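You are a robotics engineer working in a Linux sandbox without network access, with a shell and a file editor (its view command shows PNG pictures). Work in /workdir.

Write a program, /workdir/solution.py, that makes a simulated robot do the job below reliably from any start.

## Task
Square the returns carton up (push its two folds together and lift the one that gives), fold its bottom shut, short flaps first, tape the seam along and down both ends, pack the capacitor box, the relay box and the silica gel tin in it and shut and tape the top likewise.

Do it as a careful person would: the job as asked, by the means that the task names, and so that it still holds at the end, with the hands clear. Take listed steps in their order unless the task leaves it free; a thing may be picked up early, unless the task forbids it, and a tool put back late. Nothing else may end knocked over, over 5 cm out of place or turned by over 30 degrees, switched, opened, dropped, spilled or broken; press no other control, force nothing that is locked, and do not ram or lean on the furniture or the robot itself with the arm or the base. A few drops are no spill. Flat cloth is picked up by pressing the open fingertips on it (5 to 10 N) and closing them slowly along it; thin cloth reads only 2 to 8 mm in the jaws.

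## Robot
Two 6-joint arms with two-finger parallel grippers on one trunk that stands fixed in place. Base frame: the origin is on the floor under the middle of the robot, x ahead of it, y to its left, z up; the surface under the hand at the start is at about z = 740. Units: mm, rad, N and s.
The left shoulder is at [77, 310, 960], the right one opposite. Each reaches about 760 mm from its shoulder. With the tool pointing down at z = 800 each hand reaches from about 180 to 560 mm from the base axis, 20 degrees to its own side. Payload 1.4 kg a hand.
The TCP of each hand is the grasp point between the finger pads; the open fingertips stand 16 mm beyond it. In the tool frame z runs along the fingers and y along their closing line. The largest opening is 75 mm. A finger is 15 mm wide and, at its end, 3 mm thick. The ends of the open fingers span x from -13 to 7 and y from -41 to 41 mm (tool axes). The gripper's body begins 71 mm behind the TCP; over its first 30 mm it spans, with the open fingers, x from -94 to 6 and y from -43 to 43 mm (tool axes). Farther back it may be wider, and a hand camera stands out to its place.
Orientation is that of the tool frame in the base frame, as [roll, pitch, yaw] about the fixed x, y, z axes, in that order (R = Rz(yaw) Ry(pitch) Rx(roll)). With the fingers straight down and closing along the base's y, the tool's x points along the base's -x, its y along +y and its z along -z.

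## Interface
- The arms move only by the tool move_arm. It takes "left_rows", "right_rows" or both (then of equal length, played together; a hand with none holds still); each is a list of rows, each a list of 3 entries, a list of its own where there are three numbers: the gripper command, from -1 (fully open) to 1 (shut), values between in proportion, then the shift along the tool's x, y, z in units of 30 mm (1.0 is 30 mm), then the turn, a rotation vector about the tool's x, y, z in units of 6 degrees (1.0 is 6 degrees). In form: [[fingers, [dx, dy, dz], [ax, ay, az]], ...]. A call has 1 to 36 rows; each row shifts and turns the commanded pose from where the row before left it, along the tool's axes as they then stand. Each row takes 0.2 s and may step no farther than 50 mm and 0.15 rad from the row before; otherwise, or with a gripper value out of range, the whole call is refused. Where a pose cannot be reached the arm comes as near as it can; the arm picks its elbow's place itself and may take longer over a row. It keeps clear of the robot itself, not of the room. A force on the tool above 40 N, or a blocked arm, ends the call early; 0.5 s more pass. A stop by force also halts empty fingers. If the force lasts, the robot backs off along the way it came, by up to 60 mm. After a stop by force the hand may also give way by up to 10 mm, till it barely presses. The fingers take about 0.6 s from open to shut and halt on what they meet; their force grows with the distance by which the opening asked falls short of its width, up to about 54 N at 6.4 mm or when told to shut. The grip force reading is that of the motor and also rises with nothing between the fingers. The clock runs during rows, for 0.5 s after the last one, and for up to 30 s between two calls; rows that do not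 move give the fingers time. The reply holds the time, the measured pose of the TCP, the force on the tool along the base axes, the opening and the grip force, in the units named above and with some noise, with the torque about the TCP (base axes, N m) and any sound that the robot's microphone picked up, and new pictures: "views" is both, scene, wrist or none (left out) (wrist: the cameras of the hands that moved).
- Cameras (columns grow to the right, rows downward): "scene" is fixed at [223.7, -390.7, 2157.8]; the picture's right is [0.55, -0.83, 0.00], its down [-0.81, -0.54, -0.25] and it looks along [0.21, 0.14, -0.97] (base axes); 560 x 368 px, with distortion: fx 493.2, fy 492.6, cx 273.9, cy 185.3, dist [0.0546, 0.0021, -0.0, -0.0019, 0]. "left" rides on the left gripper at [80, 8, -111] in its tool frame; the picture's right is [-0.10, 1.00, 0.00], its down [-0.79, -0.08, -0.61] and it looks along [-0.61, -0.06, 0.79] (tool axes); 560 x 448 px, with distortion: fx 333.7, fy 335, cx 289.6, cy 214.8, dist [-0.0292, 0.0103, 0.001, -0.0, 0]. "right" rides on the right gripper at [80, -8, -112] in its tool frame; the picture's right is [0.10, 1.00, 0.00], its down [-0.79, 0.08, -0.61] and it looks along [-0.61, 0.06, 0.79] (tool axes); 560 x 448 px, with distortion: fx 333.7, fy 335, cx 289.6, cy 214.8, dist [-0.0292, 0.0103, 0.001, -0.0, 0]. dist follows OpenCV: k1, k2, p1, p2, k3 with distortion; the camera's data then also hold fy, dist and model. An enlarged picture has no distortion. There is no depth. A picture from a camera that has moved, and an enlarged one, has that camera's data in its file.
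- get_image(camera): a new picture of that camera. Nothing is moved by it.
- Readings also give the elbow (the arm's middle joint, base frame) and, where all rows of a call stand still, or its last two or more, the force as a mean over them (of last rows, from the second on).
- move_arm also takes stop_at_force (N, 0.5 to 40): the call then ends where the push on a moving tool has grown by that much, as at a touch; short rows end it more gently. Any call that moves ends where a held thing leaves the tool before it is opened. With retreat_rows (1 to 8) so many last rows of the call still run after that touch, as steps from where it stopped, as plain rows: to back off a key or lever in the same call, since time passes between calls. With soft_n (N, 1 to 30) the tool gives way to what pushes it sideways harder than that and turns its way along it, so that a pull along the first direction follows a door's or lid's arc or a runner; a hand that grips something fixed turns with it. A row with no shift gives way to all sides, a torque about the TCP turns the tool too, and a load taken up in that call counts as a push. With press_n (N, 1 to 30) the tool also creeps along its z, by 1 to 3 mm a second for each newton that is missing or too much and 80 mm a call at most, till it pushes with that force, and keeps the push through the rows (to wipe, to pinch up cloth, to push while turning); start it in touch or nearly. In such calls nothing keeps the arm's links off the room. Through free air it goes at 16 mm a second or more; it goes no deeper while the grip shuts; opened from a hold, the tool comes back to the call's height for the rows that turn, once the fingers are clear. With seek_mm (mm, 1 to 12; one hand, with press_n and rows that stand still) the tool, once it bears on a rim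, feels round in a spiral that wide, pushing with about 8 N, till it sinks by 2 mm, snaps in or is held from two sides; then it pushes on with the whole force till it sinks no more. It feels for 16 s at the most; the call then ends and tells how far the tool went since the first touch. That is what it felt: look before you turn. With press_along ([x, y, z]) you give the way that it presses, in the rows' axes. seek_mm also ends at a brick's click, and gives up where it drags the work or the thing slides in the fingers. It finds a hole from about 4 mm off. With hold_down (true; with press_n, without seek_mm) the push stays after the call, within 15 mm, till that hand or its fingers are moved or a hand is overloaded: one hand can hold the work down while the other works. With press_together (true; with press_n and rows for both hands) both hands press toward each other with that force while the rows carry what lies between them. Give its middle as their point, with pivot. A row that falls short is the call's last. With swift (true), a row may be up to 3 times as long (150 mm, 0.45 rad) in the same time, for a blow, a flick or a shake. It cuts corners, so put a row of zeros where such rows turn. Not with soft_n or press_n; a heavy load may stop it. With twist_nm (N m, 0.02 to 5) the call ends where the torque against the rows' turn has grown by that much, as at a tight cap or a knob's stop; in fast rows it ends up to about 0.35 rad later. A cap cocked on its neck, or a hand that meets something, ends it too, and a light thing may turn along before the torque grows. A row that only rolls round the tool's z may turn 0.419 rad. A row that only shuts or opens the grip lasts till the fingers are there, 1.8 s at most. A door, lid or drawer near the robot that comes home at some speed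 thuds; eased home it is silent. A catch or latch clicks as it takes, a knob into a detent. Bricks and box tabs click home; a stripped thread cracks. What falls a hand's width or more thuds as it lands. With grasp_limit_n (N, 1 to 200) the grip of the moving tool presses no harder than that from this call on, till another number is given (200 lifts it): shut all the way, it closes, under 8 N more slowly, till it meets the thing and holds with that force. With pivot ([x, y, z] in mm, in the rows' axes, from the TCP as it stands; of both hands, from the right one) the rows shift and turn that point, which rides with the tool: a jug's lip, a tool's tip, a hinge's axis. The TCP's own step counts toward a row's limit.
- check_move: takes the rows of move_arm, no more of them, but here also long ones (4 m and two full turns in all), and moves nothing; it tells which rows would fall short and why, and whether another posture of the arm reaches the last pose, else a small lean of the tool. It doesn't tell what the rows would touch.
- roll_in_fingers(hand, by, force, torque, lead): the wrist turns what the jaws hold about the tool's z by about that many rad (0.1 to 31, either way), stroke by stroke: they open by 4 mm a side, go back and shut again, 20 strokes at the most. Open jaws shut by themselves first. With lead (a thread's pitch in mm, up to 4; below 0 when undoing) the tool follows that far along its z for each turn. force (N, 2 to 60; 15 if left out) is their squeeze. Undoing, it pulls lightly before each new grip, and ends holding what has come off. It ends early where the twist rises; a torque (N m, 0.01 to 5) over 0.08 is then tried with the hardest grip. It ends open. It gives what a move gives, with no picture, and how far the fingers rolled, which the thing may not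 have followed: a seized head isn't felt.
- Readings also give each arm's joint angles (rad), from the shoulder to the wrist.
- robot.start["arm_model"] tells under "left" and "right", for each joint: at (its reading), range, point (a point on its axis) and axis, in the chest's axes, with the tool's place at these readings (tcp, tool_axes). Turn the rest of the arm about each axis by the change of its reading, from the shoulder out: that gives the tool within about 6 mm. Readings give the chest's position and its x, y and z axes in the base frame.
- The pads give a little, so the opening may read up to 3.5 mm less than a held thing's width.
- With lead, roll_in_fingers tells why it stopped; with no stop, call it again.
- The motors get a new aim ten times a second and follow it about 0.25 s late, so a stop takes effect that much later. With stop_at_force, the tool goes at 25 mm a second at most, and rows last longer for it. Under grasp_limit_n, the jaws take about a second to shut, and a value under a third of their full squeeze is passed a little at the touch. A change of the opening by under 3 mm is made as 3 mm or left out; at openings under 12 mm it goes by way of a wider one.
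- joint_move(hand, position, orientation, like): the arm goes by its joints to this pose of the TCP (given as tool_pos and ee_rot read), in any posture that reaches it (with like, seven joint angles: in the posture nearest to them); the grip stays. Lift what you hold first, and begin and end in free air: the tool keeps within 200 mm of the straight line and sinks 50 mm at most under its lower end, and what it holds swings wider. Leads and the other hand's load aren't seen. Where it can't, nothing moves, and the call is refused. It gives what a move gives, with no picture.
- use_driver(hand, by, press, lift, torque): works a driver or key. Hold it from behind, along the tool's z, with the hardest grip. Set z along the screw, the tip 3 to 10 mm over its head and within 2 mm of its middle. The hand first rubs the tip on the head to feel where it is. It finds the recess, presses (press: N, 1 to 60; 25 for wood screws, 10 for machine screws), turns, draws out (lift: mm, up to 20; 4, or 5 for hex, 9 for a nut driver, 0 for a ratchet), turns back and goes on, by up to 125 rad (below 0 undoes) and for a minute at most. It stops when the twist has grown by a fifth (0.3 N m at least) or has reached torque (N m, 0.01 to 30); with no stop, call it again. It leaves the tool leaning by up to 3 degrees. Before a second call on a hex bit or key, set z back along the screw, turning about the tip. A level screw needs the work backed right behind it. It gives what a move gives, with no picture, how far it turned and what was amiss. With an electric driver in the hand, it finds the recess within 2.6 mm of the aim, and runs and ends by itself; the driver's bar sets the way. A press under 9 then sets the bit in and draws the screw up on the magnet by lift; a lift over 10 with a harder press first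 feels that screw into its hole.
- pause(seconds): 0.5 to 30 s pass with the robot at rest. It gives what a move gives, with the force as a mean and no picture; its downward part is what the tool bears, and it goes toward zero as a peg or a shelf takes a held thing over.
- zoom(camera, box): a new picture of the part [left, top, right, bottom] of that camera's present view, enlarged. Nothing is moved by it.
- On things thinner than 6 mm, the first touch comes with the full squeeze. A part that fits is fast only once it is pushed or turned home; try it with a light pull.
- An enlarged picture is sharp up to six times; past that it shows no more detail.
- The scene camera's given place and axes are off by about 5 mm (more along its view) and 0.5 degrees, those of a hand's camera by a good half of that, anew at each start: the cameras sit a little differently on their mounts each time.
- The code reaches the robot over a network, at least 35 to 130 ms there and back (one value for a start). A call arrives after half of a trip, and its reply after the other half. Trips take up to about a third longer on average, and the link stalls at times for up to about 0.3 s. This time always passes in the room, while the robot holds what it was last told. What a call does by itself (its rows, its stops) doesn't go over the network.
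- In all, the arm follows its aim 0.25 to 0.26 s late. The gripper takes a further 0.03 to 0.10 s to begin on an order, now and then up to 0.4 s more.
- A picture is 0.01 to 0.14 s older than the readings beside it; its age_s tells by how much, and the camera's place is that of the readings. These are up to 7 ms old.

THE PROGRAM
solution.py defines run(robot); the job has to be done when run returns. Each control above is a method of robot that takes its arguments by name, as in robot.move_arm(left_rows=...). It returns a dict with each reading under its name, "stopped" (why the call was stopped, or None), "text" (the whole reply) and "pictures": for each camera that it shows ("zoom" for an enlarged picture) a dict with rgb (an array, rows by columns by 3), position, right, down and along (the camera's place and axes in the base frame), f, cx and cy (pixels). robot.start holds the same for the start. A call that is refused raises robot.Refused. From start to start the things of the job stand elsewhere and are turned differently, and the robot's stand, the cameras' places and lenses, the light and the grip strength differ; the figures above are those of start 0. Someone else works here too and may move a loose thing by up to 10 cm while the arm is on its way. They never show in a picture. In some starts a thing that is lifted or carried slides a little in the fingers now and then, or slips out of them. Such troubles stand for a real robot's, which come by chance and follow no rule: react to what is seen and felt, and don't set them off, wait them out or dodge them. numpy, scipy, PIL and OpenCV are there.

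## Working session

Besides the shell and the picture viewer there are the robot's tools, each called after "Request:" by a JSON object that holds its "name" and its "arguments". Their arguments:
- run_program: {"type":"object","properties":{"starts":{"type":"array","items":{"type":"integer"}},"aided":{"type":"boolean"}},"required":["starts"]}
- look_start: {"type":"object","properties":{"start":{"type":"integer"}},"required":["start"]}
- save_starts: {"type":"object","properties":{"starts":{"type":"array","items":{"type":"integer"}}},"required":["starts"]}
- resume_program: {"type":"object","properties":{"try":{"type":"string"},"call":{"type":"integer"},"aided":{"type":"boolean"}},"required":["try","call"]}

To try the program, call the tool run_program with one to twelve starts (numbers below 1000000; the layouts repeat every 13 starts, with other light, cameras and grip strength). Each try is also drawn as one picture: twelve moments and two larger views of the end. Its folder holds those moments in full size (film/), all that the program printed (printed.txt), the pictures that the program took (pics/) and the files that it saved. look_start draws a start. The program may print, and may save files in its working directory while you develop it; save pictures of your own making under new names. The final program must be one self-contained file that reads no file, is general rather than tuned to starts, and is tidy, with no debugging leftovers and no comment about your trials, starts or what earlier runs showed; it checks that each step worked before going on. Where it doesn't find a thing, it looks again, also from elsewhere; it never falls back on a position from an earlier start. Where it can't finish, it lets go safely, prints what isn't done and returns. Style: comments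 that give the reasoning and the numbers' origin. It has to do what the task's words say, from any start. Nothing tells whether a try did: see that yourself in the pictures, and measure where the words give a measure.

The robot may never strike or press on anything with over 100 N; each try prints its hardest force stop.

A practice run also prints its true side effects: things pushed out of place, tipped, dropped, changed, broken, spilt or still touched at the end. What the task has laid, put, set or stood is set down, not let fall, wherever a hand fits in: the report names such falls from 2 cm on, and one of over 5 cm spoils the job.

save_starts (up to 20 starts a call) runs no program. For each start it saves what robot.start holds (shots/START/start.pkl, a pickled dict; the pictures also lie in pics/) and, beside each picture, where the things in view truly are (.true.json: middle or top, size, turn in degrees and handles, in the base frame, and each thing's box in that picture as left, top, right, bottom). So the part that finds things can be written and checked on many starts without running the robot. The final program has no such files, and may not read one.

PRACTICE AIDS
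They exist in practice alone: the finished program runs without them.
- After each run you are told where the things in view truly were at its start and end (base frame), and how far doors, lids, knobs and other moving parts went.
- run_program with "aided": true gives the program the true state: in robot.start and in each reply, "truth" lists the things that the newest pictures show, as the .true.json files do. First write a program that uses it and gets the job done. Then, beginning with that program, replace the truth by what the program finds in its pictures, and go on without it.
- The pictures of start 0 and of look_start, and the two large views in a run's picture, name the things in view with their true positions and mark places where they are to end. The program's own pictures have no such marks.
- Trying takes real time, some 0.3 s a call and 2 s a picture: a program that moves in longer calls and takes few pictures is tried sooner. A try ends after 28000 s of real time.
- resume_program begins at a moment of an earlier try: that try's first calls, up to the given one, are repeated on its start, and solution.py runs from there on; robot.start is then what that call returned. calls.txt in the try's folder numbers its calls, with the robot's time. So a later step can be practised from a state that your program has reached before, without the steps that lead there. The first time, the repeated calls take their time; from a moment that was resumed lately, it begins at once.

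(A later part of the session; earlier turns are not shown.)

```bash
cd /workdir; cat src/f_job.py
```

```text
# ----------------------------------------------------------------------------- the job
# Both hands reach all round a carton that stands here, with room for the gun to the right.
WORK_SPOT = vec(440, -160, TABLE_Z)
# The yaws at which the wrists have most room for folding the flaps and for taping.
FOLD_YAW, TAPE_YAW = 15, 39
TAPE_SPOT = vec(450, -175, TABLE_Z)
# The wrist can only hold the gun upright if it has taken it with the camera toward the head,
# and for that the gun has to lie like this.
GUN_READY, TAPING = Gun(430, -530, 50), Grasp(15, 1)


class Bench:
    """What is known about the things on the table, and the ways to look at and shift the carton."""

    def __init__(self, robot):
        self.arms = Arms(robot)
        self.eyes = Eyes(self.arms)
        self.carton = self.table = self.gun = None
        self.goods = {}

    def others(self):
        """All that stands on the table besides the carton, as boxes."""
        things = [thing for thing in (self.gun, *self.goods.values()) if thing]
        return self.table.tall + [b for thing in things for b in thing.boxes()]

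    def boxes(self):
        return self.others() + self.carton.boxes()

    def survey(self):
        arms, eyes = self.arms, self.eyes
        unknown = [box((500, 0, TABLE_Z), (600, 1600, 160)), box((850, -100, 880), (400, 800, 280))]
        eyes.make_way(grid(np.arange(260, 720, 50), np.arange(-720, 350, 50)), unknown)
        eyes.cast = colour_cast(eyes.view())
        view = eyes.view()
        self.carton, misfit = eyes.flat()
        if misfit > 0.15:
            raise Trouble("there is no flat carton in sight")
        self.table = Table(view, self.carton)
        for name in ("relay box", "capacitor box", "silica gel tin"):
            self.goods[name] = eyes.good(view, name, self.boxes())
        eyes.line_up(self.free_spot(Carton(0, 0, 0), 50).at(0, 0, 0), self.boxes())
        x, y, _ = eyes.shift
        view.position += eyes.shift
        self.carton = self.carton.moved(x=x, y=y)
        self.goods = {name: good and good.moved(x=x, y=y) for name, good in self.goods.items()}
        self.table = Table(view, self.carton)
        self.find_gun()

    def find_gun(self):
        """The scene camera may not take in the gun's corner of the table, so the right hand looks."""
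        spots = [vec(x, y, TABLE_Z) for x, y in ((500, -600), (480, -480), (430, -700), (590, -560), (370, -570))]
        for spot in [self.gun.centre] * bool(self.gun) + spots:
            gun = find_gun(self.eyes.peer("right", spot, Z, self.boxes(), 190))
            if gun:
                self.gun = gun
                return
        raise Trouble("the tape gun is not to be found")

    def look(self, *other_states, **steps):
        """Finds the carton again, with the hands out of the way."""
        self.eyes.make_way(self.carton.outline(), self.boxes())
        self.carton, misfit, view = self.eyes.carton([self.carton, *other_states], **steps)
        if misfit > 0.3:
            raise Trouble("the carton is not in the shape that it should have")
        self.table.update(view, self.carton)

    def still_there(self):
        """Whether the carton is where it was, as far as the arms let it be seen."""
        view = self.eyes.about(self.carton, 45)
        seen, misfit = fit_outline(view, board_mask(view), self.carton, dict(x=6, y=6))
        return np.linalg.norm(seen.middle - self.carton.middle) < 12 and misfit < 0.25

    def free_spot(self, carton, margin, spot=WORK_SPOT):
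        """This carton at the place nearest to a spot where it is clear of other things."""
        places = spot + grid(np.arange(-30, 41, 5), np.arange(-220, 91, 5), 0).reshape(-1, 3)
        gaps = np.minimum(self.table.gap(places[:, None] + carton.rim() - carton.at(0, 0, 0)).min(-1), margin)
        x, y, _ = places[np.argmax(gaps - 0.15 * np.linalg.norm((places - spot) * vec(2, 1, 0), axis=-1))]
        return carton.but(x=x, y=y)

    def shove_grips(self, way, tried):
        """Two opposite places on the carton's sides, and orientations of the hands, that take it
        as far along a way as the arms can go. Gives {hand: (place, push, orientation)} in the
        carton's frame, and that part of the way. Places that were tried in vain count for less."""
        arms, flat = self.arms, way[0].pitch == 0
        half, height = (vec(208, 139), 1.5) if flat else (vec(124, 89), way[0].middle[2] - TABLE_Z + 15)
        stages = [(way[0], 22), *((c, 0) for c in way)]
        obstacles, plans = [self.others() + c.boxes() for c, _ in stages], []
        for axis, along in itertools.product((0, 1), (0, -0.4, 0.4, -0.75, 0.75)):
            best = {}
            for hand, sign in itertools.product(HANDS, (-1, 1)):
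                push = sign * np.eye(3)[axis]
                where = -push * half[axis] + along * half[1 - axis] * np.eye(3)[1 - axis] + height * Z
                # The fingers slant in toward a wall, so that only their tips touch it.
                R = np.array([turn(np.cross(push, Z), slant * DEG) @ turn(push, lean * DEG) @ down(heading)
                              for slant in ((-8, 12, 35) if flat else (22, 38, 55))
                              for lean in (-25, 0, 25) for heading in range(0, 360, 45)])
                room, score = np.full(len(R), 16.0), np.zeros(len(R))
                for done, ((c, out), boxes) in enumerate(zip(stages, obstacles)):
                    # Beside the flat carton the fingertip comes down on the table, which has to be bare there.
                    if flat and self.table.gap(c.at(*(where - max(out, 8) * push))) < 12:
                        break
                    on = room > 4
                    tool = c.frame @ R[on]
                    p = c.at(*(where - out * push)) + 8 * Z - tool @ FINGERTIP
                    room[on] = np.minimum(room[on], arms.room(hand, p, tool, boxes, 1))
                    score = np.where(room > 4, done + room / 20, score)
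                # A finger's flat side bears on the carton better than its edge.
                pick = np.argmax(score - 0.15 * np.abs(R[:, :, 0] @ push) * (score > 0))
                best[hand, sign] = score[pick], (where, push, R[pick])
            for sign in (-1, 1):
                (a, left), (b, right) = best["left", sign], best["right", -sign]
                grips, part = dict(left=left, right=right), way[:int(min(a, b))]
                if len(part) > 1 and ball_gap(*(
                        arms.balls(h, inverse(h, *stack(tip(h, c.frame @ R, c.at(*where)) for c in part))[0], 1)
                        for h, (where, _, R) in grips.items())).min() > 25:
                    vain = sum(np.allclose(left[0], where) for where in tried)
                    plans.append((min(a, b) * 0.4 ** vain - 0.2 * abs(along), grips, part))
        return max(plans, key=lambda plan: plan[0], default=(0, None, []))[1:]

    def plan_shove(self, goal, tried):
        """Goes straight for the goal; where that gets nowhere, only slides or only turns."""
        now = self.carton
        for slide, spin in ((1, 1), (1, 0), (0, 1)):
            x, y, yaw = slide * (goal.x - now.x), slide * (goal.y - now.y), spin * wrap(goal.yaw - now.yaw)
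            length = np.hypot(x, y) + 4 * abs(yaw)
            way = [now.moved(x=t * x, y=t * y, yaw=t * yaw) for t in np.linspace(0, 1, 2 + int(length / 35))]
            tightest = min(self.table.gap(now.rim()).min(), 0) - 8
            grips, way = self.shove_grips([*itertools.takewhile(lambda c: self.table.gap(c.rim()).min() > tightest, way)], tried)
            if way and length > 8:
                return grips, way
        raise Trouble("the hands cannot get at the carton to shift it")

    def slide(self, grips, way):
        """Takes the carton along a way between two fingertips, which press it with 7.5 N."""
        arms, start = self.arms, way[0]
        flat, extra = start.pitch == 0, {hand: 0 * Z for hand in HANDS}

        def poses(c, out=0.0, up=0.0, force=0.0):
            return {h: tip(h, c.frame @ R, c.at(*(where - out * push)) + extra[h] + up * Z, force * c.frame @ push)
                    for h, (where, push, R) in grips.items()}

        arms.travel(poses(start, 20, 22 * flat), self.boxes(), dict(left=1, right=1))
        if not self.still_there():
            return
        for hand in HANDS if flat else ():
            extra[hand] = (arms.land(hand) - TABLE_Z) * Z
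        arms.move(poses(start, 18), poses(start, 4), poses(start, force=7.5), step=6, settle=3)
        if MOCK or all(arms.force(h) @ start.frame @ push < -3 for h, (_, push, _) in grips.items()):
            # Lifted a little, the fingertips don't drag on the mat.
            offsets = {h: arms.point(h) + 3 * flat * Z - start.at(*where) for h, (where, _, _) in grips.items()}
            for self.carton in (*way, way[-1]):
                across = self.carton.frame @ grips["left"][1]
                if not arms.move(poses(self.carton, force=7.5), step=10, swing=0.05):
                    break
                # The soft arms trail by a centimetre or two; that is made up for, but not against each other.
                short = {h: self.carton.at(*grips[h][0]) + offsets[h] - arms.point(h) for h in HANDS}
                for hand in HANDS:
                    change = short[hand] + across * (across @ (short[OTHER[hand]] - short[hand])) / 2
                    extra[hand] = np.clip(extra[hand] + 0.6 * change, -30, 30)
            arms.move(poses(self.carton, force=7.5), step=5)
        arms.move(poses(self.carton, 10), poses(self.carton, 24, 30 * flat), step=8)

    def shove(self, goal, will_do):
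        """Slides the carton toward a goal, in as many goes as it takes until its place will do."""
        tried = []
        while not will_do(self.carton):
            if len(tried) > 5:
                raise Trouble("the carton could not be brought to where the hands can work on it")
            before = self.carton
            grips, way = self.plan_shove(goal, tried)
            self.slide(grips, way)
            self.look()
            if self.carton.off(way[-1]) > 0.6 * before.off(way[-1]):
                tried.append(grips["left"][0])

    def bring(self, yaw, near, spot=WORK_SPOT):
        goal = self.free_spot(self.carton.but(yaw=yaw), 25, spot)
        self.shove(goal, lambda carton: carton.off(goal) < near)


class Job(Bench):
    """The steps of the job."""

    def square_up(self):
        for hardest in (27, 30, 30, 31):
            self.shove(self.opening_spot(), lambda flat: self.opening_room(flat)[0] > 7)
            flat = self.carton
            self.lift_fold(hardest)
            self.look(flat, skew=8)
            if self.carton.skew > 35:
                return
            self.carton = self.eyes.flat()[0]
        raise Trouble("the carton's fold did not give")

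    def opening_room(self, flat):
        """The room for opening the flat carton where it lies, and the left hand's lean and slant."""
        arms, others = self.arms, self.others()
        landings = np.array([flat.at(u, 0, 0) for u in (-235, -215, 215, 235)])
        bare = min(self.table.gap(landings).min() - 8, self.table.gap(flat.rim() - 15 * flat.u).min() + 14)
        if bare < 5 or abs(flat.yaw - 5) > 27:
            return min(bare, 0), None
        right = arms.least_room("right", [tip("right", down(flat.yaw, lean, side), flat.at(u, 0, height)) for u, height, lean, side in (
            (230, 10, 10, -10), (140, 20, 10, -10), (110, 140, 24, -15), (-50, 145, 32, -15))], others, 1)
        ways = list(itertools.product((5, 15, 25, 35), (-33, -42)))
        rooms = np.min([arms.room("left", *stack(tip("left", down(flat.yaw, lean, min(side, slant)), flat.at(u, 0, 8))
                                                for lean, side in ways), others, 1)
                        for u, slant in ((-245, 0), (-200, 0), (-228, -48))], 0)
        best = np.argmax(np.minimum(rooms, 16))
        return min(bare, right, rooms[best]), ways[best]

    def opening_spot(self):
        """A place near the work spot where the flat carton can be opened even if it lies 2 cm off."""
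        best = -np.inf, None
        for yaw in (2, 12, -8):
            flats = [[self.carton.but(x=x, y=y, yaw=yaw) for x in range(320, 501, 20)] for y in range(-420, -119, 20)]
            rooms = np.float32([[min(self.opening_room(flat)[0], 14) for flat in row] for row in flats])
            scores = (rooms + cv2.erode(rooms, np.ones((3, 3)))).ravel()
            best = max(best, *((score - 0.03 * np.linalg.norm(flat.at(-60, 0, 0) - WORK_SPOT), flat)
                               for score, flat in zip(scores, sum(flats, []))), key=lambda spot: spot[0])
            if best[0] > 24:
                break
        return best[1]

    def lift_fold(self, hardest):
        """The left fingertip stands against the left fold. The right one pushes the other fold toward
        it and lifts. The walls buckle under some 20 N, and that fold swings up on its 170 mm wall."""
        arms, flat, u = self.arms, self.carton, self.carton.u
        pad = vec(-3, 5, 6)
        folds = {"left": flat.at(-226, 0, 1), "right": flat.at(225, 0, 0)}
        lean, side = self.opening_room(flat)[1]

        def poses(force, inward=0.0, up=10.0, angle=0.0, hold=1):
            # The right finger overhangs a little: it then bears on the upper wall, which buckles soonest.
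            R = down(flat.yaw, np.interp(angle, (10, 90), (10, 32)), np.interp(angle, (10, 60), (-10, -15)))
            held = down(flat.yaw, lean, np.interp(angle, (60, 105), (side, -48)))
            push = unit((inward - 410) * u - up * Z)
            return {"left": tip("left", held, folds["left"], 0.85 * force * u - hold * max(3.5, 0.3 * force) * Z),
                    "right": place("right", R, pad, folds["right"] - inward * u + up * Z, force * push)}

        def arc(angle):
            # The toggle's push falls off quickly as the wall rises.
            force = np.interp(angle, (8, 12, 20, 30, 45, 75), (hardest, 15, 9, 7, 5, 3))
            return poses(force, 170 - 167 * np.cos(angle * DEG), 3 + 169 * np.sin(angle * DEG), angle)

        def apart(out, up):
            return {h: (p - out * SIDE[h] * u + up * Z, R) for h, (p, R) in poses(0, hold=0).items()}

        def span():
            return np.linalg.norm(arms.point("right", pad) - arms.point("left"))

        arms.travel(apart(0, 22), self.boxes(), dict(left=1, right=1))
        if not self.still_there():
            return
        for hand in HANDS:
            folds[hand] = folds[hand] + (arms.land(hand) - TABLE_Z) * Z
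        # The slanted left finger would dig into the mat if it slid, so the carton is pushed up to it.
        arms.move(apart(0, 0), poses(3, 20), poses(5, 38), poses(11, 38), step=5, settle=3)
        gave, before = min(arms.force(h) @ u * -SIDE[h] for h in HANDS) > 4.5, span()
        for hand, point in (("left", FINGERTIP), ("right", pad)):
            folds[hand] = folds[hand] + u * ((arms.point(hand, point) - folds[hand]) @ u)
< truncated lines 263-302 >
...  stages = [(now, 52), *((c, 0) for c in there + back), (square, 52)]
        grips = {}
        # Pulled apart near two opposite corners, the sleeve has no wish to turn. A flap may
        # be bent by up to 14 degrees, which eases the wrist, and it still springs back.
        for hand, side, askews in (("left", FAR, (0, 12)), ("right", NEAR, (0, -13))):
            options = list(itertools.product([side], (0, 30, 60, 85, 100), range(-75, 46, 15), (1, -1), askews))
            rooms = np.min([arms.room(hand, *stack(c.pinch(*grip, back=out) for grip in options),
                                      self.others() + c.boxes(side), 0) for c, out in stages], 0)
            grips[hand] = options[np.argmax(np.minimum(rooms, 15) + np.abs(options) @ vec(0, 0.05, -0.02, 0, -0.1))]
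            print("   grip", grips[hand], rooms.max())

        def poses(carton, up=5.0):
            return {h: (p + up * Z, R) for h in HANDS for p, R in [carton.pinch(*grips[h])]}

        if self.take_flaps(grips):
            arms.move(*map(poses, there), step=12, swing=0.07)
            arms.wait(12)
            arms.move(*map(poses, back), poses(square, 0), step=12, swing=0.07)
            self.leave_flaps(HANDS)
            self.carton = square
        self.look(now, skew=8)

    def stand_up(self):
        """Lifts the near end by its upper flap. The far lower edge slides in until the carton's
        weight is over it; from there on the carton turns about that edge."""
        arms = self.arms
        for _ in range(4):
            lying = self.carton
            if lying.pitch > 45:
                return
            upright = self.free_spot(lying.but(pitch=90, yaw=FOLD_YAW, skew=max(lying.skew, 70)), 25)
            edge = lying.but(pitch=45).outline()[..., 2].argmin()
            start, end = (c.outline().reshape(-1, 3)[edge] for c in (lying, upright))
            way = []
            for pitch in (0, 12, 24, 36, 48, 58, 68, 78, 87):
                t = min(pitch / 58, 1)
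                c = lying.but(pitch=pitch, yaw=lying.yaw + t * (FOLD_YAW - lying.yaw), skew=lying.skew + t * (upright.skew - lying.skew))
                x, y, _ = start + t * (end - start) - c.outline().reshape(-1, 3)[edge]
                # The flap bends a little on the way, which spares the wrist a third of the turn.
                way.append(c.moved(x=x, y=y).bent(FAR, np.interp(pitch, (0, 12, 75, 87), (-15, -5, 7, 19))))

            stages = [(c, 0) for c in way[::2]] + [(way[0], 52), (way[-1], 52)]
            grips = list(itertools.product(range(-60, 91, 30), range(-60, 61, 15), (1, -1)))
            rooms = np.array([np.min([arms.room(hand, *stack(c.pinch(FAR, *grip, back=back) for grip in grips),
                                                self.others() + c.boxes(FAR), 0) for c, back in stages], 0) for hand in HANDS])
            # Held in the middle and straight on, the carton is least inclined to twist.
            hand, grip = np.unravel_index(np.argmax(np.minimum(rooms, 22) - np.abs(grips) @ vec(0.1, 0.12, 0)), rooms.shape)
            print("   grip", HANDS[hand], grips[grip], rooms[hand, grip], upright.middle)
            hand, grip = HANDS[hand], grips[grip]
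            self.eyes.make_way(np.array([c.outline() for c in way]), self.boxes(), [OTHER[hand]])
            if self.take_flaps({hand: (FAR, *grip, -15)}):
                # Carried a little high, the lower edge slides without catching on the mat.
                poses = [c.pinch(FAR, *grip) for c in (*way[1:], way[-1])]
                arms.move(*[{hand: (p + up * Z, R)} for (p, R), up in zip(poses, (3, 8, 12, 12, 12, 12, 10, 6, 0))], step=15)
                self.leave_flaps([hand])
                self.carton = upright
            self.look(lying, upright, skew=8)
        raise Trouble("the carton would not stand up")

    def fold_short_flaps(self, farthest):
        """A fingertip on each short flap pushes it in beyond square, so that it stays nearly shut.
        Pushing off the middle, toward the sharp corners, squares a skewed carton on the way."""
        arms, carton = self.arms, self.carton
        aside = np.clip(0.7 * (90 - carton.skew), -19, 19)

        def state(angle):
            return carton.but(skew=np.interp(angle, (0, 25), (carton.skew, 90))).bent(LEFT, angle).bent(RIGHT, angle)

        def pose(hand, heading, tilt, slant, angle, off=3.0):
            hinge, half, out, normal = state(angle).flap(LEFT if hand == "left" else RIGHT)
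            R = (turn(carton.v, -SIDE[hand] * np.interp(angle, (20, 90), (30, slant)) * DEG)
                 @ turn(carton.u, tilt * DEG) @ down(carton.yaw - heading * SIDE[hand]))
            return tip(hand, R, hinge + 66 * out - off * normal + aside * unit(half))

        ways = {}
        for hand in HANDS:
            other_half = box(carton.at(200 * SIDE[hand], 0, 300), (400, 600, 600), carton.frame)
            ways[hand] = arms.easiest(
                hand, itertools.product((90, 75, 105, 60, 45, 30), (10, 20, 0, 30), (20, 10, 30, 40)),
                lambda way: [pose(hand, *way, *at) for at in ((0, 45), (30,), (65, 30), (90,), (farthest,))],
                self.others() + state(farthest).boxes() + [other_half], 1, 12)

        def poses(angle, off=3.0):
            return {h: pose(h, *ways[h], angle, off) for h in HANDS}

        arms.travel(poses(0, 45), self.boxes(), dict(left=1, right=1))
        if not self.still_there():
            return
        angles = np.linspace(0, farthest, 14)
        for done, part in enumerate(np.split(angles, 2)):
            if not arms.move(*[poses(angle) for angle in part], step=7):
                arms.move({h: arms.shifted(h, 40 * Z - 20 * SIDE[h] * carton.u) for h in HANDS}, step=10)
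                return
        arms.wait(20)
        arms.move(*[poses(angle) for angle in np.linspace(farthest, 65, 5)], poses(65, 30), step=12)
        self.carton = state(75)

    def fold_long_flap(self, side):
        """The left hand takes a long flap by its left corner and bends it in. For the first one,
        the right hand holds the short flaps down with the back of its fingers meanwhile."""
        arms, carton, s = self.arms, self.carton, 1 if side == FAR else -1
        grip = (103 * s, -74 * s, -s)

        def bend(angles, lower=4.0):
            poses = [carton.bent(side, angle).pinch(side, *grip) for angle in angles]
            arms.move(*[{"left": (p - lower * Z, R)} for p, R in poses], step=12)

        def back_of_fingers(heading, height):
            # Leaning by 39 degrees, the fingers' sloping backs lie level across both flaps.
            R = down(carton.yaw + heading, 39, 0, 180)
            return place("right", R, vec(-53, 0, -25), carton.at(0, -38, carton.top() - 6 + height))

        if not self.take_flaps({"left": (side, *grip)}):
            return
        if side == FAR:
            swept = [b for angle in (0, 16, 32, 48) for b in carton.bent(FAR, angle).boxes()[6:7]]
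            heading = arms.easiest("right", range(92, 50, -6), lambda o: [back_of_fingers(o, up) for up in (48, -12)],
                                   self.others() + swept, 1, 15)
            arms.travel({"right": back_of_fingers(heading, 48)}, self.boxes(), {"right": 1})
            arms.move({"right": back_of_fingers(heading, -12)}, step=7)
            bend(range(8, 49, 8))
            arms.move({"right": back_of_fingers(heading, 45)}, step=10)
            arms.travel({"right": (carton.at(170, -20, carton.top() + 50), down(carton.yaw + 30, 25))},
                        self.others() + carton.bent(side, 48).boxes())
            bend((56, 64, 72, 80, 86))
        else:
            bend((*range(8, 81, 8), 86))
        arms.wait(12)
        bend((75, 65, 55, 50), 0)
        self.leave_flaps(["left"])
        self.carton = carton.bent(side, 47).bent(LEFT, 88).bent(RIGHT, 88)

    def fold_flaps(self, farthest=125):
        self.fold_short_flaps(farthest)
        self.look(skew=5)
        for side in (FAR, NEAR):
            self.bring(FOLD_YAW, 45)
            self.fold_long_flap(side)
            self.look(skew=3)

    # ------------------------------------------------------------------------- taping
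    def take_gun(self, grasp):
        arms = self.arms
        arms.travel({"right": self.gun.pose(grasp, 70)}, self.boxes(), {"right": -0.6})
        view = self.eyes.from_hand("right")
        gun, misfit = fit_outline(view, red_mask(view), self.gun, dict(x=4, y=4, yaw=2))
        if misfit > 0.45 or np.linalg.norm(gun.centre - self.gun.centre) > 45:
            raise Trouble("the tape gun is not where it was")
        self.gun = gun
        if arms.move({"right": gun.pose(grasp, 50)}, {"right": gun.pose(grasp)}, step=15):
            arms.fingers({"right": 1}, 4, grasp_limit_n=200)
            arms.load["right"] = grasp.balls()
            arms.move({"right": gun.pose(grasp, 28)}, step=8)
        self.mind_gun()

    def mind_gun(self):
        if not 17 < self.arms.width("right") < 27:  # its handle is 21 mm thick
            raise Trouble("the tape gun is not in the hand")

    def put_gun(self, gun, grasp):
        arms = self.arms
        arms.move({"right": gun.pose(grasp, -3)}, step=5)
        arms.fingers({"right": -0.6})
        arms.load["right"], self.gun = NOTHING, gun
        arms.move({"right": gun.pose(grasp, 70)})

    def carry_gun(self, goal):
        """Moves the gun, lying on its side and just clear of the table."""
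        arms = self.arms
        grasps = [Grasp(tilt, -1, side) for side in (0, 10, 20) for tilt in (20, 32, 45)]
        grasp = arms.easiest("right", grasps, lambda grasp: [gun.pose(grasp, up) for gun in (self.gun, goal) for up in (0, 70)],
                             self.table.tall + self.carton.boxes(), -0.6, 15)
        self.take_gun(grasp)
        gun = self.gun
        way = [gun.moved(t * (goal.x - gun.x), t * (goal.y - gun.y), t * wrap(goal.yaw - gun.yaw)) for t in np.linspace(0, 1, 6)]
        arms.move(*[{"right": gun.pose(grasp, 28)} for gun in way], step=15)
        self.mind_gun()
        self.put_gun(goal, grasp)
        return gun

    def tape(self):
        arms = self.arms
        self.bring(TAPE_YAW, 25, TAPE_SPOT)
        if self.gun.yaw < 35:
            self.gun_home = self.carry_gun(GUN_READY)
        carton = self.carton

        def astride(height, force=0.0):
            return tip("left", down(carton.yaw - 90, 44), carton.at(-35, 0, carton.top() + height), -force * Z)

        arms.travel({"left": astride(85)}, self.boxes(), {"left": -1})
        if not self.still_there():
            raise Trouble("the carton has been moved")
        arms.move({"left": astride(45)}, {"left": astride(20, 6)}, {"left": astride(2, 25)}, step=6, settle=2)
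        self.carton = carton.but(flaps=SHUT)
        self.take_gun(TAPING)

    def roll_tape(self, aside=0.0):
        """Draws the roller up the right end, along the seam and down the left end. Places are those
        of the roller's axis, from the middle of the carton's top: it has a radius of 12 mm."""
        arms, carton = self.arms, self.carton
        roller, top = TAPING.in_tool(Gun.ROLLER), carton.at(0, 0, carton.top())
        weights = (TAPING.in_tool(vec(15, -8, 0)), 4), (vec(-44, 0, -70), 4)  # the gun and the hand
        error = vec(0, 0, 0)  # where the roller is read to be, less where it is on the carton
        trim = vec(0, 0, 0)  # what the command needs beyond that

        def pose(u, height, swing, force=0 * X):
            R = carton.frame @ turn(Y, -swing * DEG) @ np.c_[-Z, X, -Y] @ TAPING.axes
            return place("right", R, roller, top + carton.frame @ (vec(u, 0, height) + error + trim), carton.frame @ force, weights)

        def go(*stations, step=8):
            """Gives by how much the roller falls short of the last station."""
            arms.move(*[{"right": pose(*station)} for station in stations], step=step, settle=2)
            self.mind_gun()
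            u, height = stations[-1][:2]
            short = vec(u, 0, height) + error - (arms.point("right", roller) - top) @ carton.frame
            print("      ", np.round(stations[-1][:3]), "short", short.round(), "F", (arms.force("right") @ carton.frame + 4.5 * Z).round(), "trim", trim.round(), "err", error.round(), arms.sounds.count("rip"))
            return short

        def roll(normal, newtons, *stations, pull=1.2):
            """Along one face. The soft wrist trails and strays, which is made up for as it goes."""
            for station in stations:
                short = go((*station, -newtons * normal + pull * np.cross(normal, Y)))
                if abs(short @ normal) > 25 or np.abs(short).max() > 40:
                    raise Trouble("the roller has lost its way on the carton")
                trim[:] = np.clip(trim + vec(0.5, 0.8, 0.5) * (short - normal * (normal @ short)), -25, 25)
                error[:] -= 0.7 * normal * (normal @ short)

        def beside(height, force=0.0):
            return tip("left", down(carton.yaw - 90, 38, -30), carton.at(-75, 66, carton.top() + height), -force * Z)

        arms.sounds = []
        arms.travel({"right": pose(172, -62, -8)}, self.table.tall + carton.boxes())
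        short = go((172, -64, -8))
        error[1] = aside - short[1] - self.eyes.off_seam(carton, arms.point("right", roller))
        trim += short + error
        free = trim.copy()
        # The tape sticks from some 3 N on; at 6 N the carton would slide from under the left hand.
        go((146, -64, -8))
        roll(X, 3.7, (136, -64, -8), (136, -62, -8), pull=0)
        roll(X, 3.7, *[(136, height, -8) for height in (-50, -38, -26, -14, -3)])
        trim[::2] = free[::2]
        go((134, 8, -6, -3 * X), (126, 20, -3, -1.5 * X), (110, 22, 0, -1.2 * X))
        roll(Z, 3, (110, 12, 2))
        roll(Z, 5, (110, 12, 2), *[(u, 12, 8) for u in (90, 68, 46, 25)])
        SNAP(self)
        # The tape now holds the flaps, and the left hand can leave the seam.
        arms.move({"left": arms.shifted("left", 70 * Z)}, step=10)
        arms.fingers({"left": 1})
        arms.move({"left": beside(45)}, {"left": beside(10, 5)}, {"left": beside(0, 17)}, step=10, settle=2)
        roll(Z, 5, *[(u, 12, np.interp(u, (-112, 0), (52, 12))) for u in (0, -25, -50, -72, -94, -112)])
        SNAP(self)
        for u in range(-128, -171, -10):
            if go((u, 12, 52, -5 * Z - 1.2 * X))[2] > 7:
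                break
        trim[::2] = free[::2]
        go((u - 8, -6, 52, -1.2 * Z), (-140, -8, 52, -1.2 * Z))
        roll(-X, 3.7, (-136, -8, 52), *[(-136, height, 52) for height in (-10, -22, -34, -46, -58, -64)])
        SNAP(self)
        # Drawn away by some 10 cm, the tape snaps.
        trim[:] = free
        go((-170, -60, 45), (-215, -30, 32), (-205, 50, 22), step=12)
        arms.move({"left": beside(60)}, step=10)
        arms.travel({"right": self.gun.pose(TAPING, 28)}, self.table.tall + carton.boxes())
        self.mind_gun()
        self.put_gun(self.gun, TAPING)
```

```bash
cd /workdir; sed -n 260,305p src/f_job.py; cat src/d_pictures.py
```

```text
        gave, before = min(arms.force(h) @ u * -SIDE[h] for h in HANDS) > 4.5, span()
        for hand, point in (("left", FINGERTIP), ("right", pad)):
            folds[hand] = folds[hand] + u * ((arms.point(hand, point) - folds[hand]) @ u)
        # The folds of a carton that has not opened stay as far apart; at 40 degrees they are 23 mm closer.
        gave = (gave and arms.move(poses(13, 0, 22), poses(16, 0, 30), poses(hardest, 0, 32), step=3, settle=2)
                and arms.move(*[arc(angle) for angle in (*np.arange(10.5, 21, 1.5), *range(22, 41, 3))], step=12)
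                and 11 < before - span() < 45)
        if gave or MOCK:
            # A crease keeps some 60 % of a bend that is held, so the walls are taken beyond square.
            arms.move(*[arc(angle) for angle in range(43, 119, 3)], step=12)
            arms.wait(5)
            arms.move(*[arc(angle) for angle in range(113, 69, -4)], step=10)
            arms.move({"left": arms.shifted("left", -20 * u + 25 * Z), "right": arms.shifted("right", 70 * u + 10 * Z)}, step=10)
            self.carton = flat.moved(x=-62 * u[0], y=-62 * u[1]).but(skew=66)
        else:
            arms.move(poses(0, 0, 20, hold=0), apart(22, 40), step=10)

    def take_flaps(self, grips):
        """Pinches flaps of the working end ({hand: arguments of Carton.pinch}). False if it misses one."""
        arms = self.arms
        arms.travel({h: self.carton.pinch(*grip, back=52) for h, grip in grips.items()},
                    self.boxes(), dict.fromkeys(grips, -0.5))
        if not self.still_there():
            return False
        if arms.move({h: self.carton.pinch(*grip) for h, grip in grips.items()}, step=12):
            arms.fingers(dict.fromkeys(grips, 1), 4, grasp_limit_n=PINCH[0])
            if all(1 < arms.width(hand) < 8 for hand in grips):
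                return True
        self.leave_flaps(grips)
        return False

    def leave_flaps(self, hands):
        arms = self.arms
        arms.fingers(dict.fromkeys(hands, 0.2))
        arms.move({h: arms.shifted(h, -58 * arms.command[h][1][:, 2]) for h in hands}, step=15)

    def twist(self, farthest):
        """Takes the open sleeve by both long flaps and draws them past each other, to bend its creases
        beyond square. On the way it is carried to the work spot, just clear of the table."""
        arms, now = self.arms, self.carton
        twisted, square = (self.free_spot(now.but(yaw=FOLD_YAW, skew=skew), 25) for skew in (farthest, 90))
        there, back = now.way_to(twisted, 6), twisted.way_to(square, 5)
        stages = [(now, 52), *((c, 0) for c in there + back), (square, 52)]
        grips = {}
        # Pulled apart near two opposite corners, the sleeve has no wish to turn. A flap may
        # be bent by up to 14 degrees, which eases the wrist, and it still springs back.


# ----------------------------------------------------------------------------- pictures
class View:
    """A picture, freed of distortion, with its camera."""

    def __init__(self, picture, cast=vec(0, 0, 0)):
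        self.position = vec(*picture["position"])
        self.axes = np.c_[picture["right"], picture["down"], picture["along"]]
        self.K = vec([picture["f"], 0, picture["cx"]], [0, picture.get("fy", picture["f"]), picture["cy"]], [0, 0, 1])
        self.rgb = np.ascontiguousarray(picture["rgb"])
        if "dist" in picture:
            self.rgb = cv2.undistort(self.rgb, self.K, vec(*picture["dist"]))
        self.size, self.cast = vec(*self.rgb.shape[1::-1]), cast.astype(np.float32)
        self.hidden = np.zeros(self.rgb.shape[:2], bool)  # where the arms are in the way

    def pixels(self, points):
        p = (points - self.position) @ self.axes @ self.K.T
        return p[..., :2] / np.maximum(p[..., 2:], 1.0)

    def sees(self, points):
        p = self.pixels(points)
        column, row = np.moveaxis(np.clip(p, 0, self.size - 1).astype(int), -1, 0)
        return ((p >= 0) & (p <= self.size - 1)).all(-1) & ~self.hidden[row, column]

    def on_level(self, pixels, z):
        """Where the rays through these pixels meet the level z."""
        rays = np.concatenate([pixels, np.ones_like(pixels[..., :1])], -1) @ np.linalg.inv(self.K).T @ self.axes.T
        return self.position + rays * (z - self.position[2]) / rays[..., 2:]

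    def sample(self, image, points):
        p = self.pixels(points).astype(np.float32)
        return cv2.remap(image.astype(np.float32), p[..., 0], p[..., 1], cv2.INTER_LINEAR)

    def tones(self, blur=0.8):
        """log(red / green), log(blue / green), log(green). A colour cast only shifts these."""
        light = np.log(cv2.GaussianBlur(self.rgb.astype(np.float32), (0, 0), blur) + 4)
        return np.dstack([light[..., 0] - light[..., 1], light[..., 2] - light[..., 1], light[..., 1]]) - self.cast

    def drawn(self, solids, balls=((), ())):
        """Where convex solids (given by their corners) and balls lie in the picture."""
        mask = np.zeros(self.rgb.shape[:2], np.uint8)
        for points in solids:
            hull = cv2.convexHull(np.int32(np.clip(self.pixels(points), -9000, 9000) * 16))
            cv2.fillConvexPoly(mask, hull, 1, shift=4)
        for centre, radius in zip(*balls):
            depth = (centre - self.position) @ self.axes[:, 2]
            if depth > 2 * radius:
                cv2.circle(mask, np.int32(self.pixels(centre)).tolist(), int(radius * self.K[0, 0] / depth), 1, -1)
        return mask


def grid(xs, ys, z=TABLE_Z):
    return np.stack(np.meshgrid(xs, ys, [z], indexing="ij"), -1)[:, :, 0]


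def opened(mask, size):
    disc = cv2.getStructuringElement(cv2.MORPH_ELLIPSE, (size, size))
    return cv2.morphologyEx(mask.astype(np.uint8), cv2.MORPH_OPEN, disc) > 0


def blobs(mask, least):
    """The connected parts of a mask that have at least so many pixels, the largest first."""
    count, labels, stats, _ = cv2.connectedComponentsWithStats(mask.astype(np.uint8))
    areas = stats[:, cv2.CC_STAT_AREA]
    return [labels == i for i in np.argsort(-areas) if i and areas[i] >= least]


# The table as far as the arms work on it, in cells of 4 mm.
CELL = 4.0
MAP = grid(np.arange(140, 820, CELL), np.arange(-800, 500, CELL))
# The tones of the carton's board in a picture whose greys are neutral.
CARD_TONE = vec(0.17, -0.40, 0.0)


def colour_cast(view):
    """What has to be taken from a camera's tones to make greys neutral. The carton is the only
    large tan thing on the table in front of the robot, so it serves as the reference."""
    places = grid(np.arange(200, 640, CELL), np.arange(-480, 150, CELL))
    tones = view.sample(view.tones(), places)[view.sees(places)]
    red, blue, light = tones.T
    card = (red - blue > 0.3) & (blue < -0.1) & (red > -0.15) & (red < 0.6) & (light > 4.4)
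    if card.sum() < 500:
        raise Trouble("no carton in sight")
    for _ in range(3):
        card = (np.abs(tones - np.median(tones[card], 0)) < vec(0.1, 0.1, 0.4)).all(-1)
    return np.median(tones[card], 0) - CARD_TONE


def colours(view):
    """Masks of the tan board and of the orange tape."""
    red, blue, _ = np.moveaxis(view.tones(), -1, 0)
    scarlet = (red > 0.2) & (blue > -0.45 * red - 0.08)
    orange = (red > 0.15) & (blue < -0.68) & (red < -0.62 * blue)
    return (red > 0.01) & (blue < -0.2) & ~scarlet & ~orange, orange


def board_mask(view):
    """The carton's board, with any tape on it."""
    return np.logical_or(*colours(view))


def red_mask(view):
    """The gun's red in a hand's picture, where strong light bleaches it to a pale pink."""
    red, blue, light = np.moveaxis(view.tones(), -1, 0)
    return (red > np.interp(light, (5.0, 5.4), (0.22, 0.05))) & (blue > -0.45 * red - 0.06)


def best_of(cost, steps, rounds=2):
    """The offsets, in the order of `steps`, that a simplex search finds to cost least."""
    best = np.zeros(len(steps))
    for scale in 0.3 ** np.arange(rounds):
        simplex = best + np.vstack([0 * best, scale * np.eye(len(steps))])
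        best = minimize(lambda x: cost(x * steps), best, method="Nelder-Mead",
                        options=dict(initial_simplex=simplex, xatol=0.03, fatol=np.inf, maxfev=50 * len(steps))).x
    return best * steps


def fit_outline(view, mask, guess, steps):
    """Changes a thing's pose, by the named steps, until its outline covers a mask. Gives the
    thing and its misfit: the area where the two differ, as a share of its own."""
    votes = np.where(view.hidden, 0, np.where(mask, 1, -1)).astype(np.float32)

    def shape(by):
        return guess.moved(**dict(zip(steps, by)))

    def cost(by):
        return -cv2.sumElems(cv2.bitwise_and(votes, votes, mask=view.drawn(shape(by).outline())))[0]

    thing = shape(best_of(cost, vec(*steps.values())))
    inside = view.drawn(thing.outline()) > 0
    near = cv2.dilate(inside.astype(np.uint8), np.ones((41, 41))) > 0
    wrong = (inside & (votes < 0)).sum() + (near & ~inside & (votes > 0)).sum()
    return thing, (wrong + 1) / ((inside & (votes > 0)).sum() + 1)


def card_patch(view, height):
    """The places, on a level so high above the table, of the largest patch of board."""
    patches = blobs(opened((view.sample(board_mask(view), MAP + height * Z) > 0.5) & (MAP[..., 0] < 760), 7), 800)
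    if not patches:
        raise Trouble("the carton is not in sight")
    return MAP[patches[0]]


def guess_flat(view):
    (x, y), (width, length), angle = cv2.minAreaRect(card_patch(view, 10)[:, :2].astype(np.float32))
    return Carton(x, y, wrap(angle + 90 * (width > length), 180), pitch=0, skew=2)


def slot_side(view, flat):
    """The flat carton with its yaw the right way round. The slots between the upper flaps show
    as dark lines 35 mm from the middle, on the side of the short wall."""
    light = view.tones()[..., 2]

    def depth(carton):
        lines = carton.at(0, 0, 12) + grid(np.arange(-47, -23.0), np.r_[-125:-60:4, 60:125:4], 0) @ [carton.u, carton.v, Z]
        profile = np.median(view.sample(light, lines), 1)
        return np.median(profile) - profile.min()

    return max(flat, flat.but(yaw=wrap(flat.yaw + 180)), key=depth)


def find_gun(view):
    """The gun, or None. Its hub is the thickest red thing, its handle the red next to that."""
    places = grid(np.arange(150, 760, CELL), np.arange(-860, -250, CELL), TABLE_Z + 50)
    red = opened((view.sample(red_mask(view), places) > 0.5) & view.sees(places), 3)
    red = cv2.morphologyEx(red.astype(np.uint8), cv2.MORPH_CLOSE, np.ones((3, 3))) > 0
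    thickness = CELL * cv2.distanceTransform(red.astype(np.uint8), cv2.DIST_L2, 5)
    hub = places[np.unravel_index(thickness.argmax(), red.shape)]
    handle = red & (np.abs(np.linalg.norm(places - hub, axis=-1) - 130) < 75)
    if thickness.max() < 22 or handle.sum() < 50:
        return None
    yaw = (np.arctan2(*(hub - places[handle].mean(0))[1::-1]) - np.arctan2(*(Gun.HUB - Gun.HANDLE)[1::-1])) / DEG
    guess = Gun(*(hub - turn(Z, yaw * DEG) @ Gun.HUB)[:2], wrap(yaw))
    gun, misfit = fit_outline(view, red_mask(view), guess, dict(x=5, y=5, yaw=4))
    return gun if misfit < 0.4 else None


def match_rim(view, guess, reach, cell, depth=0.0):
    """Looks for a good's top face within `reach` of a guess: an edge all round, with the right
    colour just inside. From near by, its distance can be told too, by steps of `depth`.
    Gives the best match and its score, from 0 to 1."""
    span = np.arange(-reach - 70, reach + 70, cell)
    places = guess.top + grid(span, span, 0)
    scale = view.K[0, 0] / np.linalg.norm(guess.top - view.position)
    tones = view.sample(view.tones(max(0.6, 0.5 * cell * scale)), places)
    seen = view.sees(places)
    red, blue, light = np.moveaxis(tones, -1, 0)
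    grey = np.clip(1.8 - np.hypot(red, blue) / 0.16, 0, 1)
    colour = {"relay box": np.clip((blue - red - 0.12) / 0.2, 0, 1), "silica gel tin": grey,
              "capacitor box": grey * np.clip((light - np.median(light[seen]) if seen.any() else 0) / 0.3, 0, 1)}
    colour = (colour[guess.name] * seen).astype(np.float32)
    slopes = np.stack(np.gradient(tones, axis=(0, 1)), -1) * seen[..., None, None]
    tensor = np.einsum("ijca,ijcb->ijab", slopes, slopes)[..., [0, 0, 1], [0, 1, 1]].astype(np.float32)

    def edge(t, normals):
        nx, ny = normals[..., 0], normals[..., 1]
        across = t[..., 0] * nx * nx + 2 * t[..., 1] * nx * ny + t[..., 2] * ny * ny
        # Only slopes across the rim count, and strong ones no more than clear ones.
        return (across / (t[..., 0] + t[..., 2] + 0.04 ** 2)) ** 2

    def score(edges, inside):
        sides = edges.reshape(4, 8, *edges.shape[1:]).mean(1)
        return (0.7 * sides.mean(0) + 0.3 * sides.min(0)) * (0.25 + 0.75 * inside.mean(0))

    pad = int(70 / cell)

    def shifted(image, by):
        i, j = np.round(by[:2] / cell).astype(int) + pad
        return image[i:i + len(span) - 2 * pad, j:j + len(span) - 2 * pad]

    found = []
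    for yaw in [0] if guess.round else range(0, 180, 5):
        points, normals = Good(guess.name, guess.top, yaw).rim()
        edges = {tuple(n): cv2.dilate(edge(tensor, n), np.ones((3, 3))) for n in np.unique(normals, axis=0)}
        scores = score(np.array([shifted(edges[tuple(n)], p) for p, n in zip(points, normals)]),
                       np.array([shifted(colour, p - 3 * n) for p, n in zip(points, normals)]))
        i, j = np.unravel_index(scores.argmax(), scores.shape)
        found.append((scores[i, j], yaw, places[i + pad, j + pad]))
    _, yaw, top = max(found, key=lambda match: match[0])

    def at(image, points):
        on_level = view.position + (points - view.position) * (
            (guess.top[2] - view.position[2]) / (points[:, 2:] - view.position[2]))
        cells = ((on_level - places[0, 0]) / cell).astype(np.float32)
        return cv2.remap(image, cells[:, 1:2], cells[:, :1], cv2.INTER_LINEAR)[:, 0]

    def shape(by):
        # A top that is nearer to the camera than guessed looks larger.
        middle = top + vec(by[0], by[1], 0) + by[2] * unit(view.position - top)
        return Good(guess.name, middle, yaw + by[3])

    def cost(by):
        good = shape(by)
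        points, normals = good.rim()
        return (by[2] / 150) ** 2 - score(edge(at(tensor, good.top + points), normals),
                                          at(colour, good.top + points - 3 * normals))

    by = best_of(cost, vec(cell, cell, depth, 3))
    return shape(by), -cost(by)


class Table:
    """Where the table's mat is bare, and what stands up behind the work."""

    def __init__(self, view, carton):
        self.bare = np.ones(MAP.shape[:2], bool)  # until it is seen not to be
        self.edge = 0
        self.update(view, carton)
        # The near edge: the first row of the map that is mostly mat.
        counts = (self.bare & view.sees(MAP)).sum(1)
        self.edge = np.argmax(counts > 0.6 * np.percentile(counts, 80))
        # What reaches in from behind (the leaflet on its stand) may be as tall as that, 280 mm.
        self.tall = []
        for part in blobs(self.update(view, carton) & (MAP[..., 0] > 560) & (np.abs(MAP[..., 1] + 285) < 415), 300):
            if part[-3:].any():
                middle, size, angle = cv2.minAreaRect(MAP[part][:, :2].astype(np.float32))
                self.tall.append(box((*middle, TABLE_Z + 140), (*size, 280), turn(Z, angle * DEG)))

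    def update(self, view, carton):
        """Takes in what a picture shows beside the carton. Gives the places that are taken."""
        red, blue, _ = np.moveaxis(view.sample(view.tones(1.5), MAP), -1, 0)
        behind = view.sample(view.drawn([carton.outline().reshape(-1, 3)]) | view.hidden, MAP) > 0
        seen = view.sees(MAP) & ~(cv2.dilate(behind.astype(np.uint8), np.ones((7, 7))) > 0)
        self.bare[seen] = ((red < -0.07) & (blue < 0.03))[seen]
        taken = ~self.bare
        taken[:self.edge] = False
        taken = np.any([np.zeros_like(taken), *blobs(opened(taken, 6), 80)], 0)
        outside, inside = (cv2.distanceTransform(m.astype(np.uint8), cv2.DIST_L2, 5) for m in (~taken, taken))
        self.gaps = CELL * (outside - inside)
        return taken

    def gap(self, points):
        """The distance from these places to the nearest that was not bare (below 0 inside those)."""
        cells = np.round((points[..., :2] - MAP[0, 0, :2]) / CELL).astype(int)
        i, j = np.moveaxis(np.clip(cells, 0, np.array(self.gaps.shape) - 1), -1, 0)
        return self.gaps[i, j]
```

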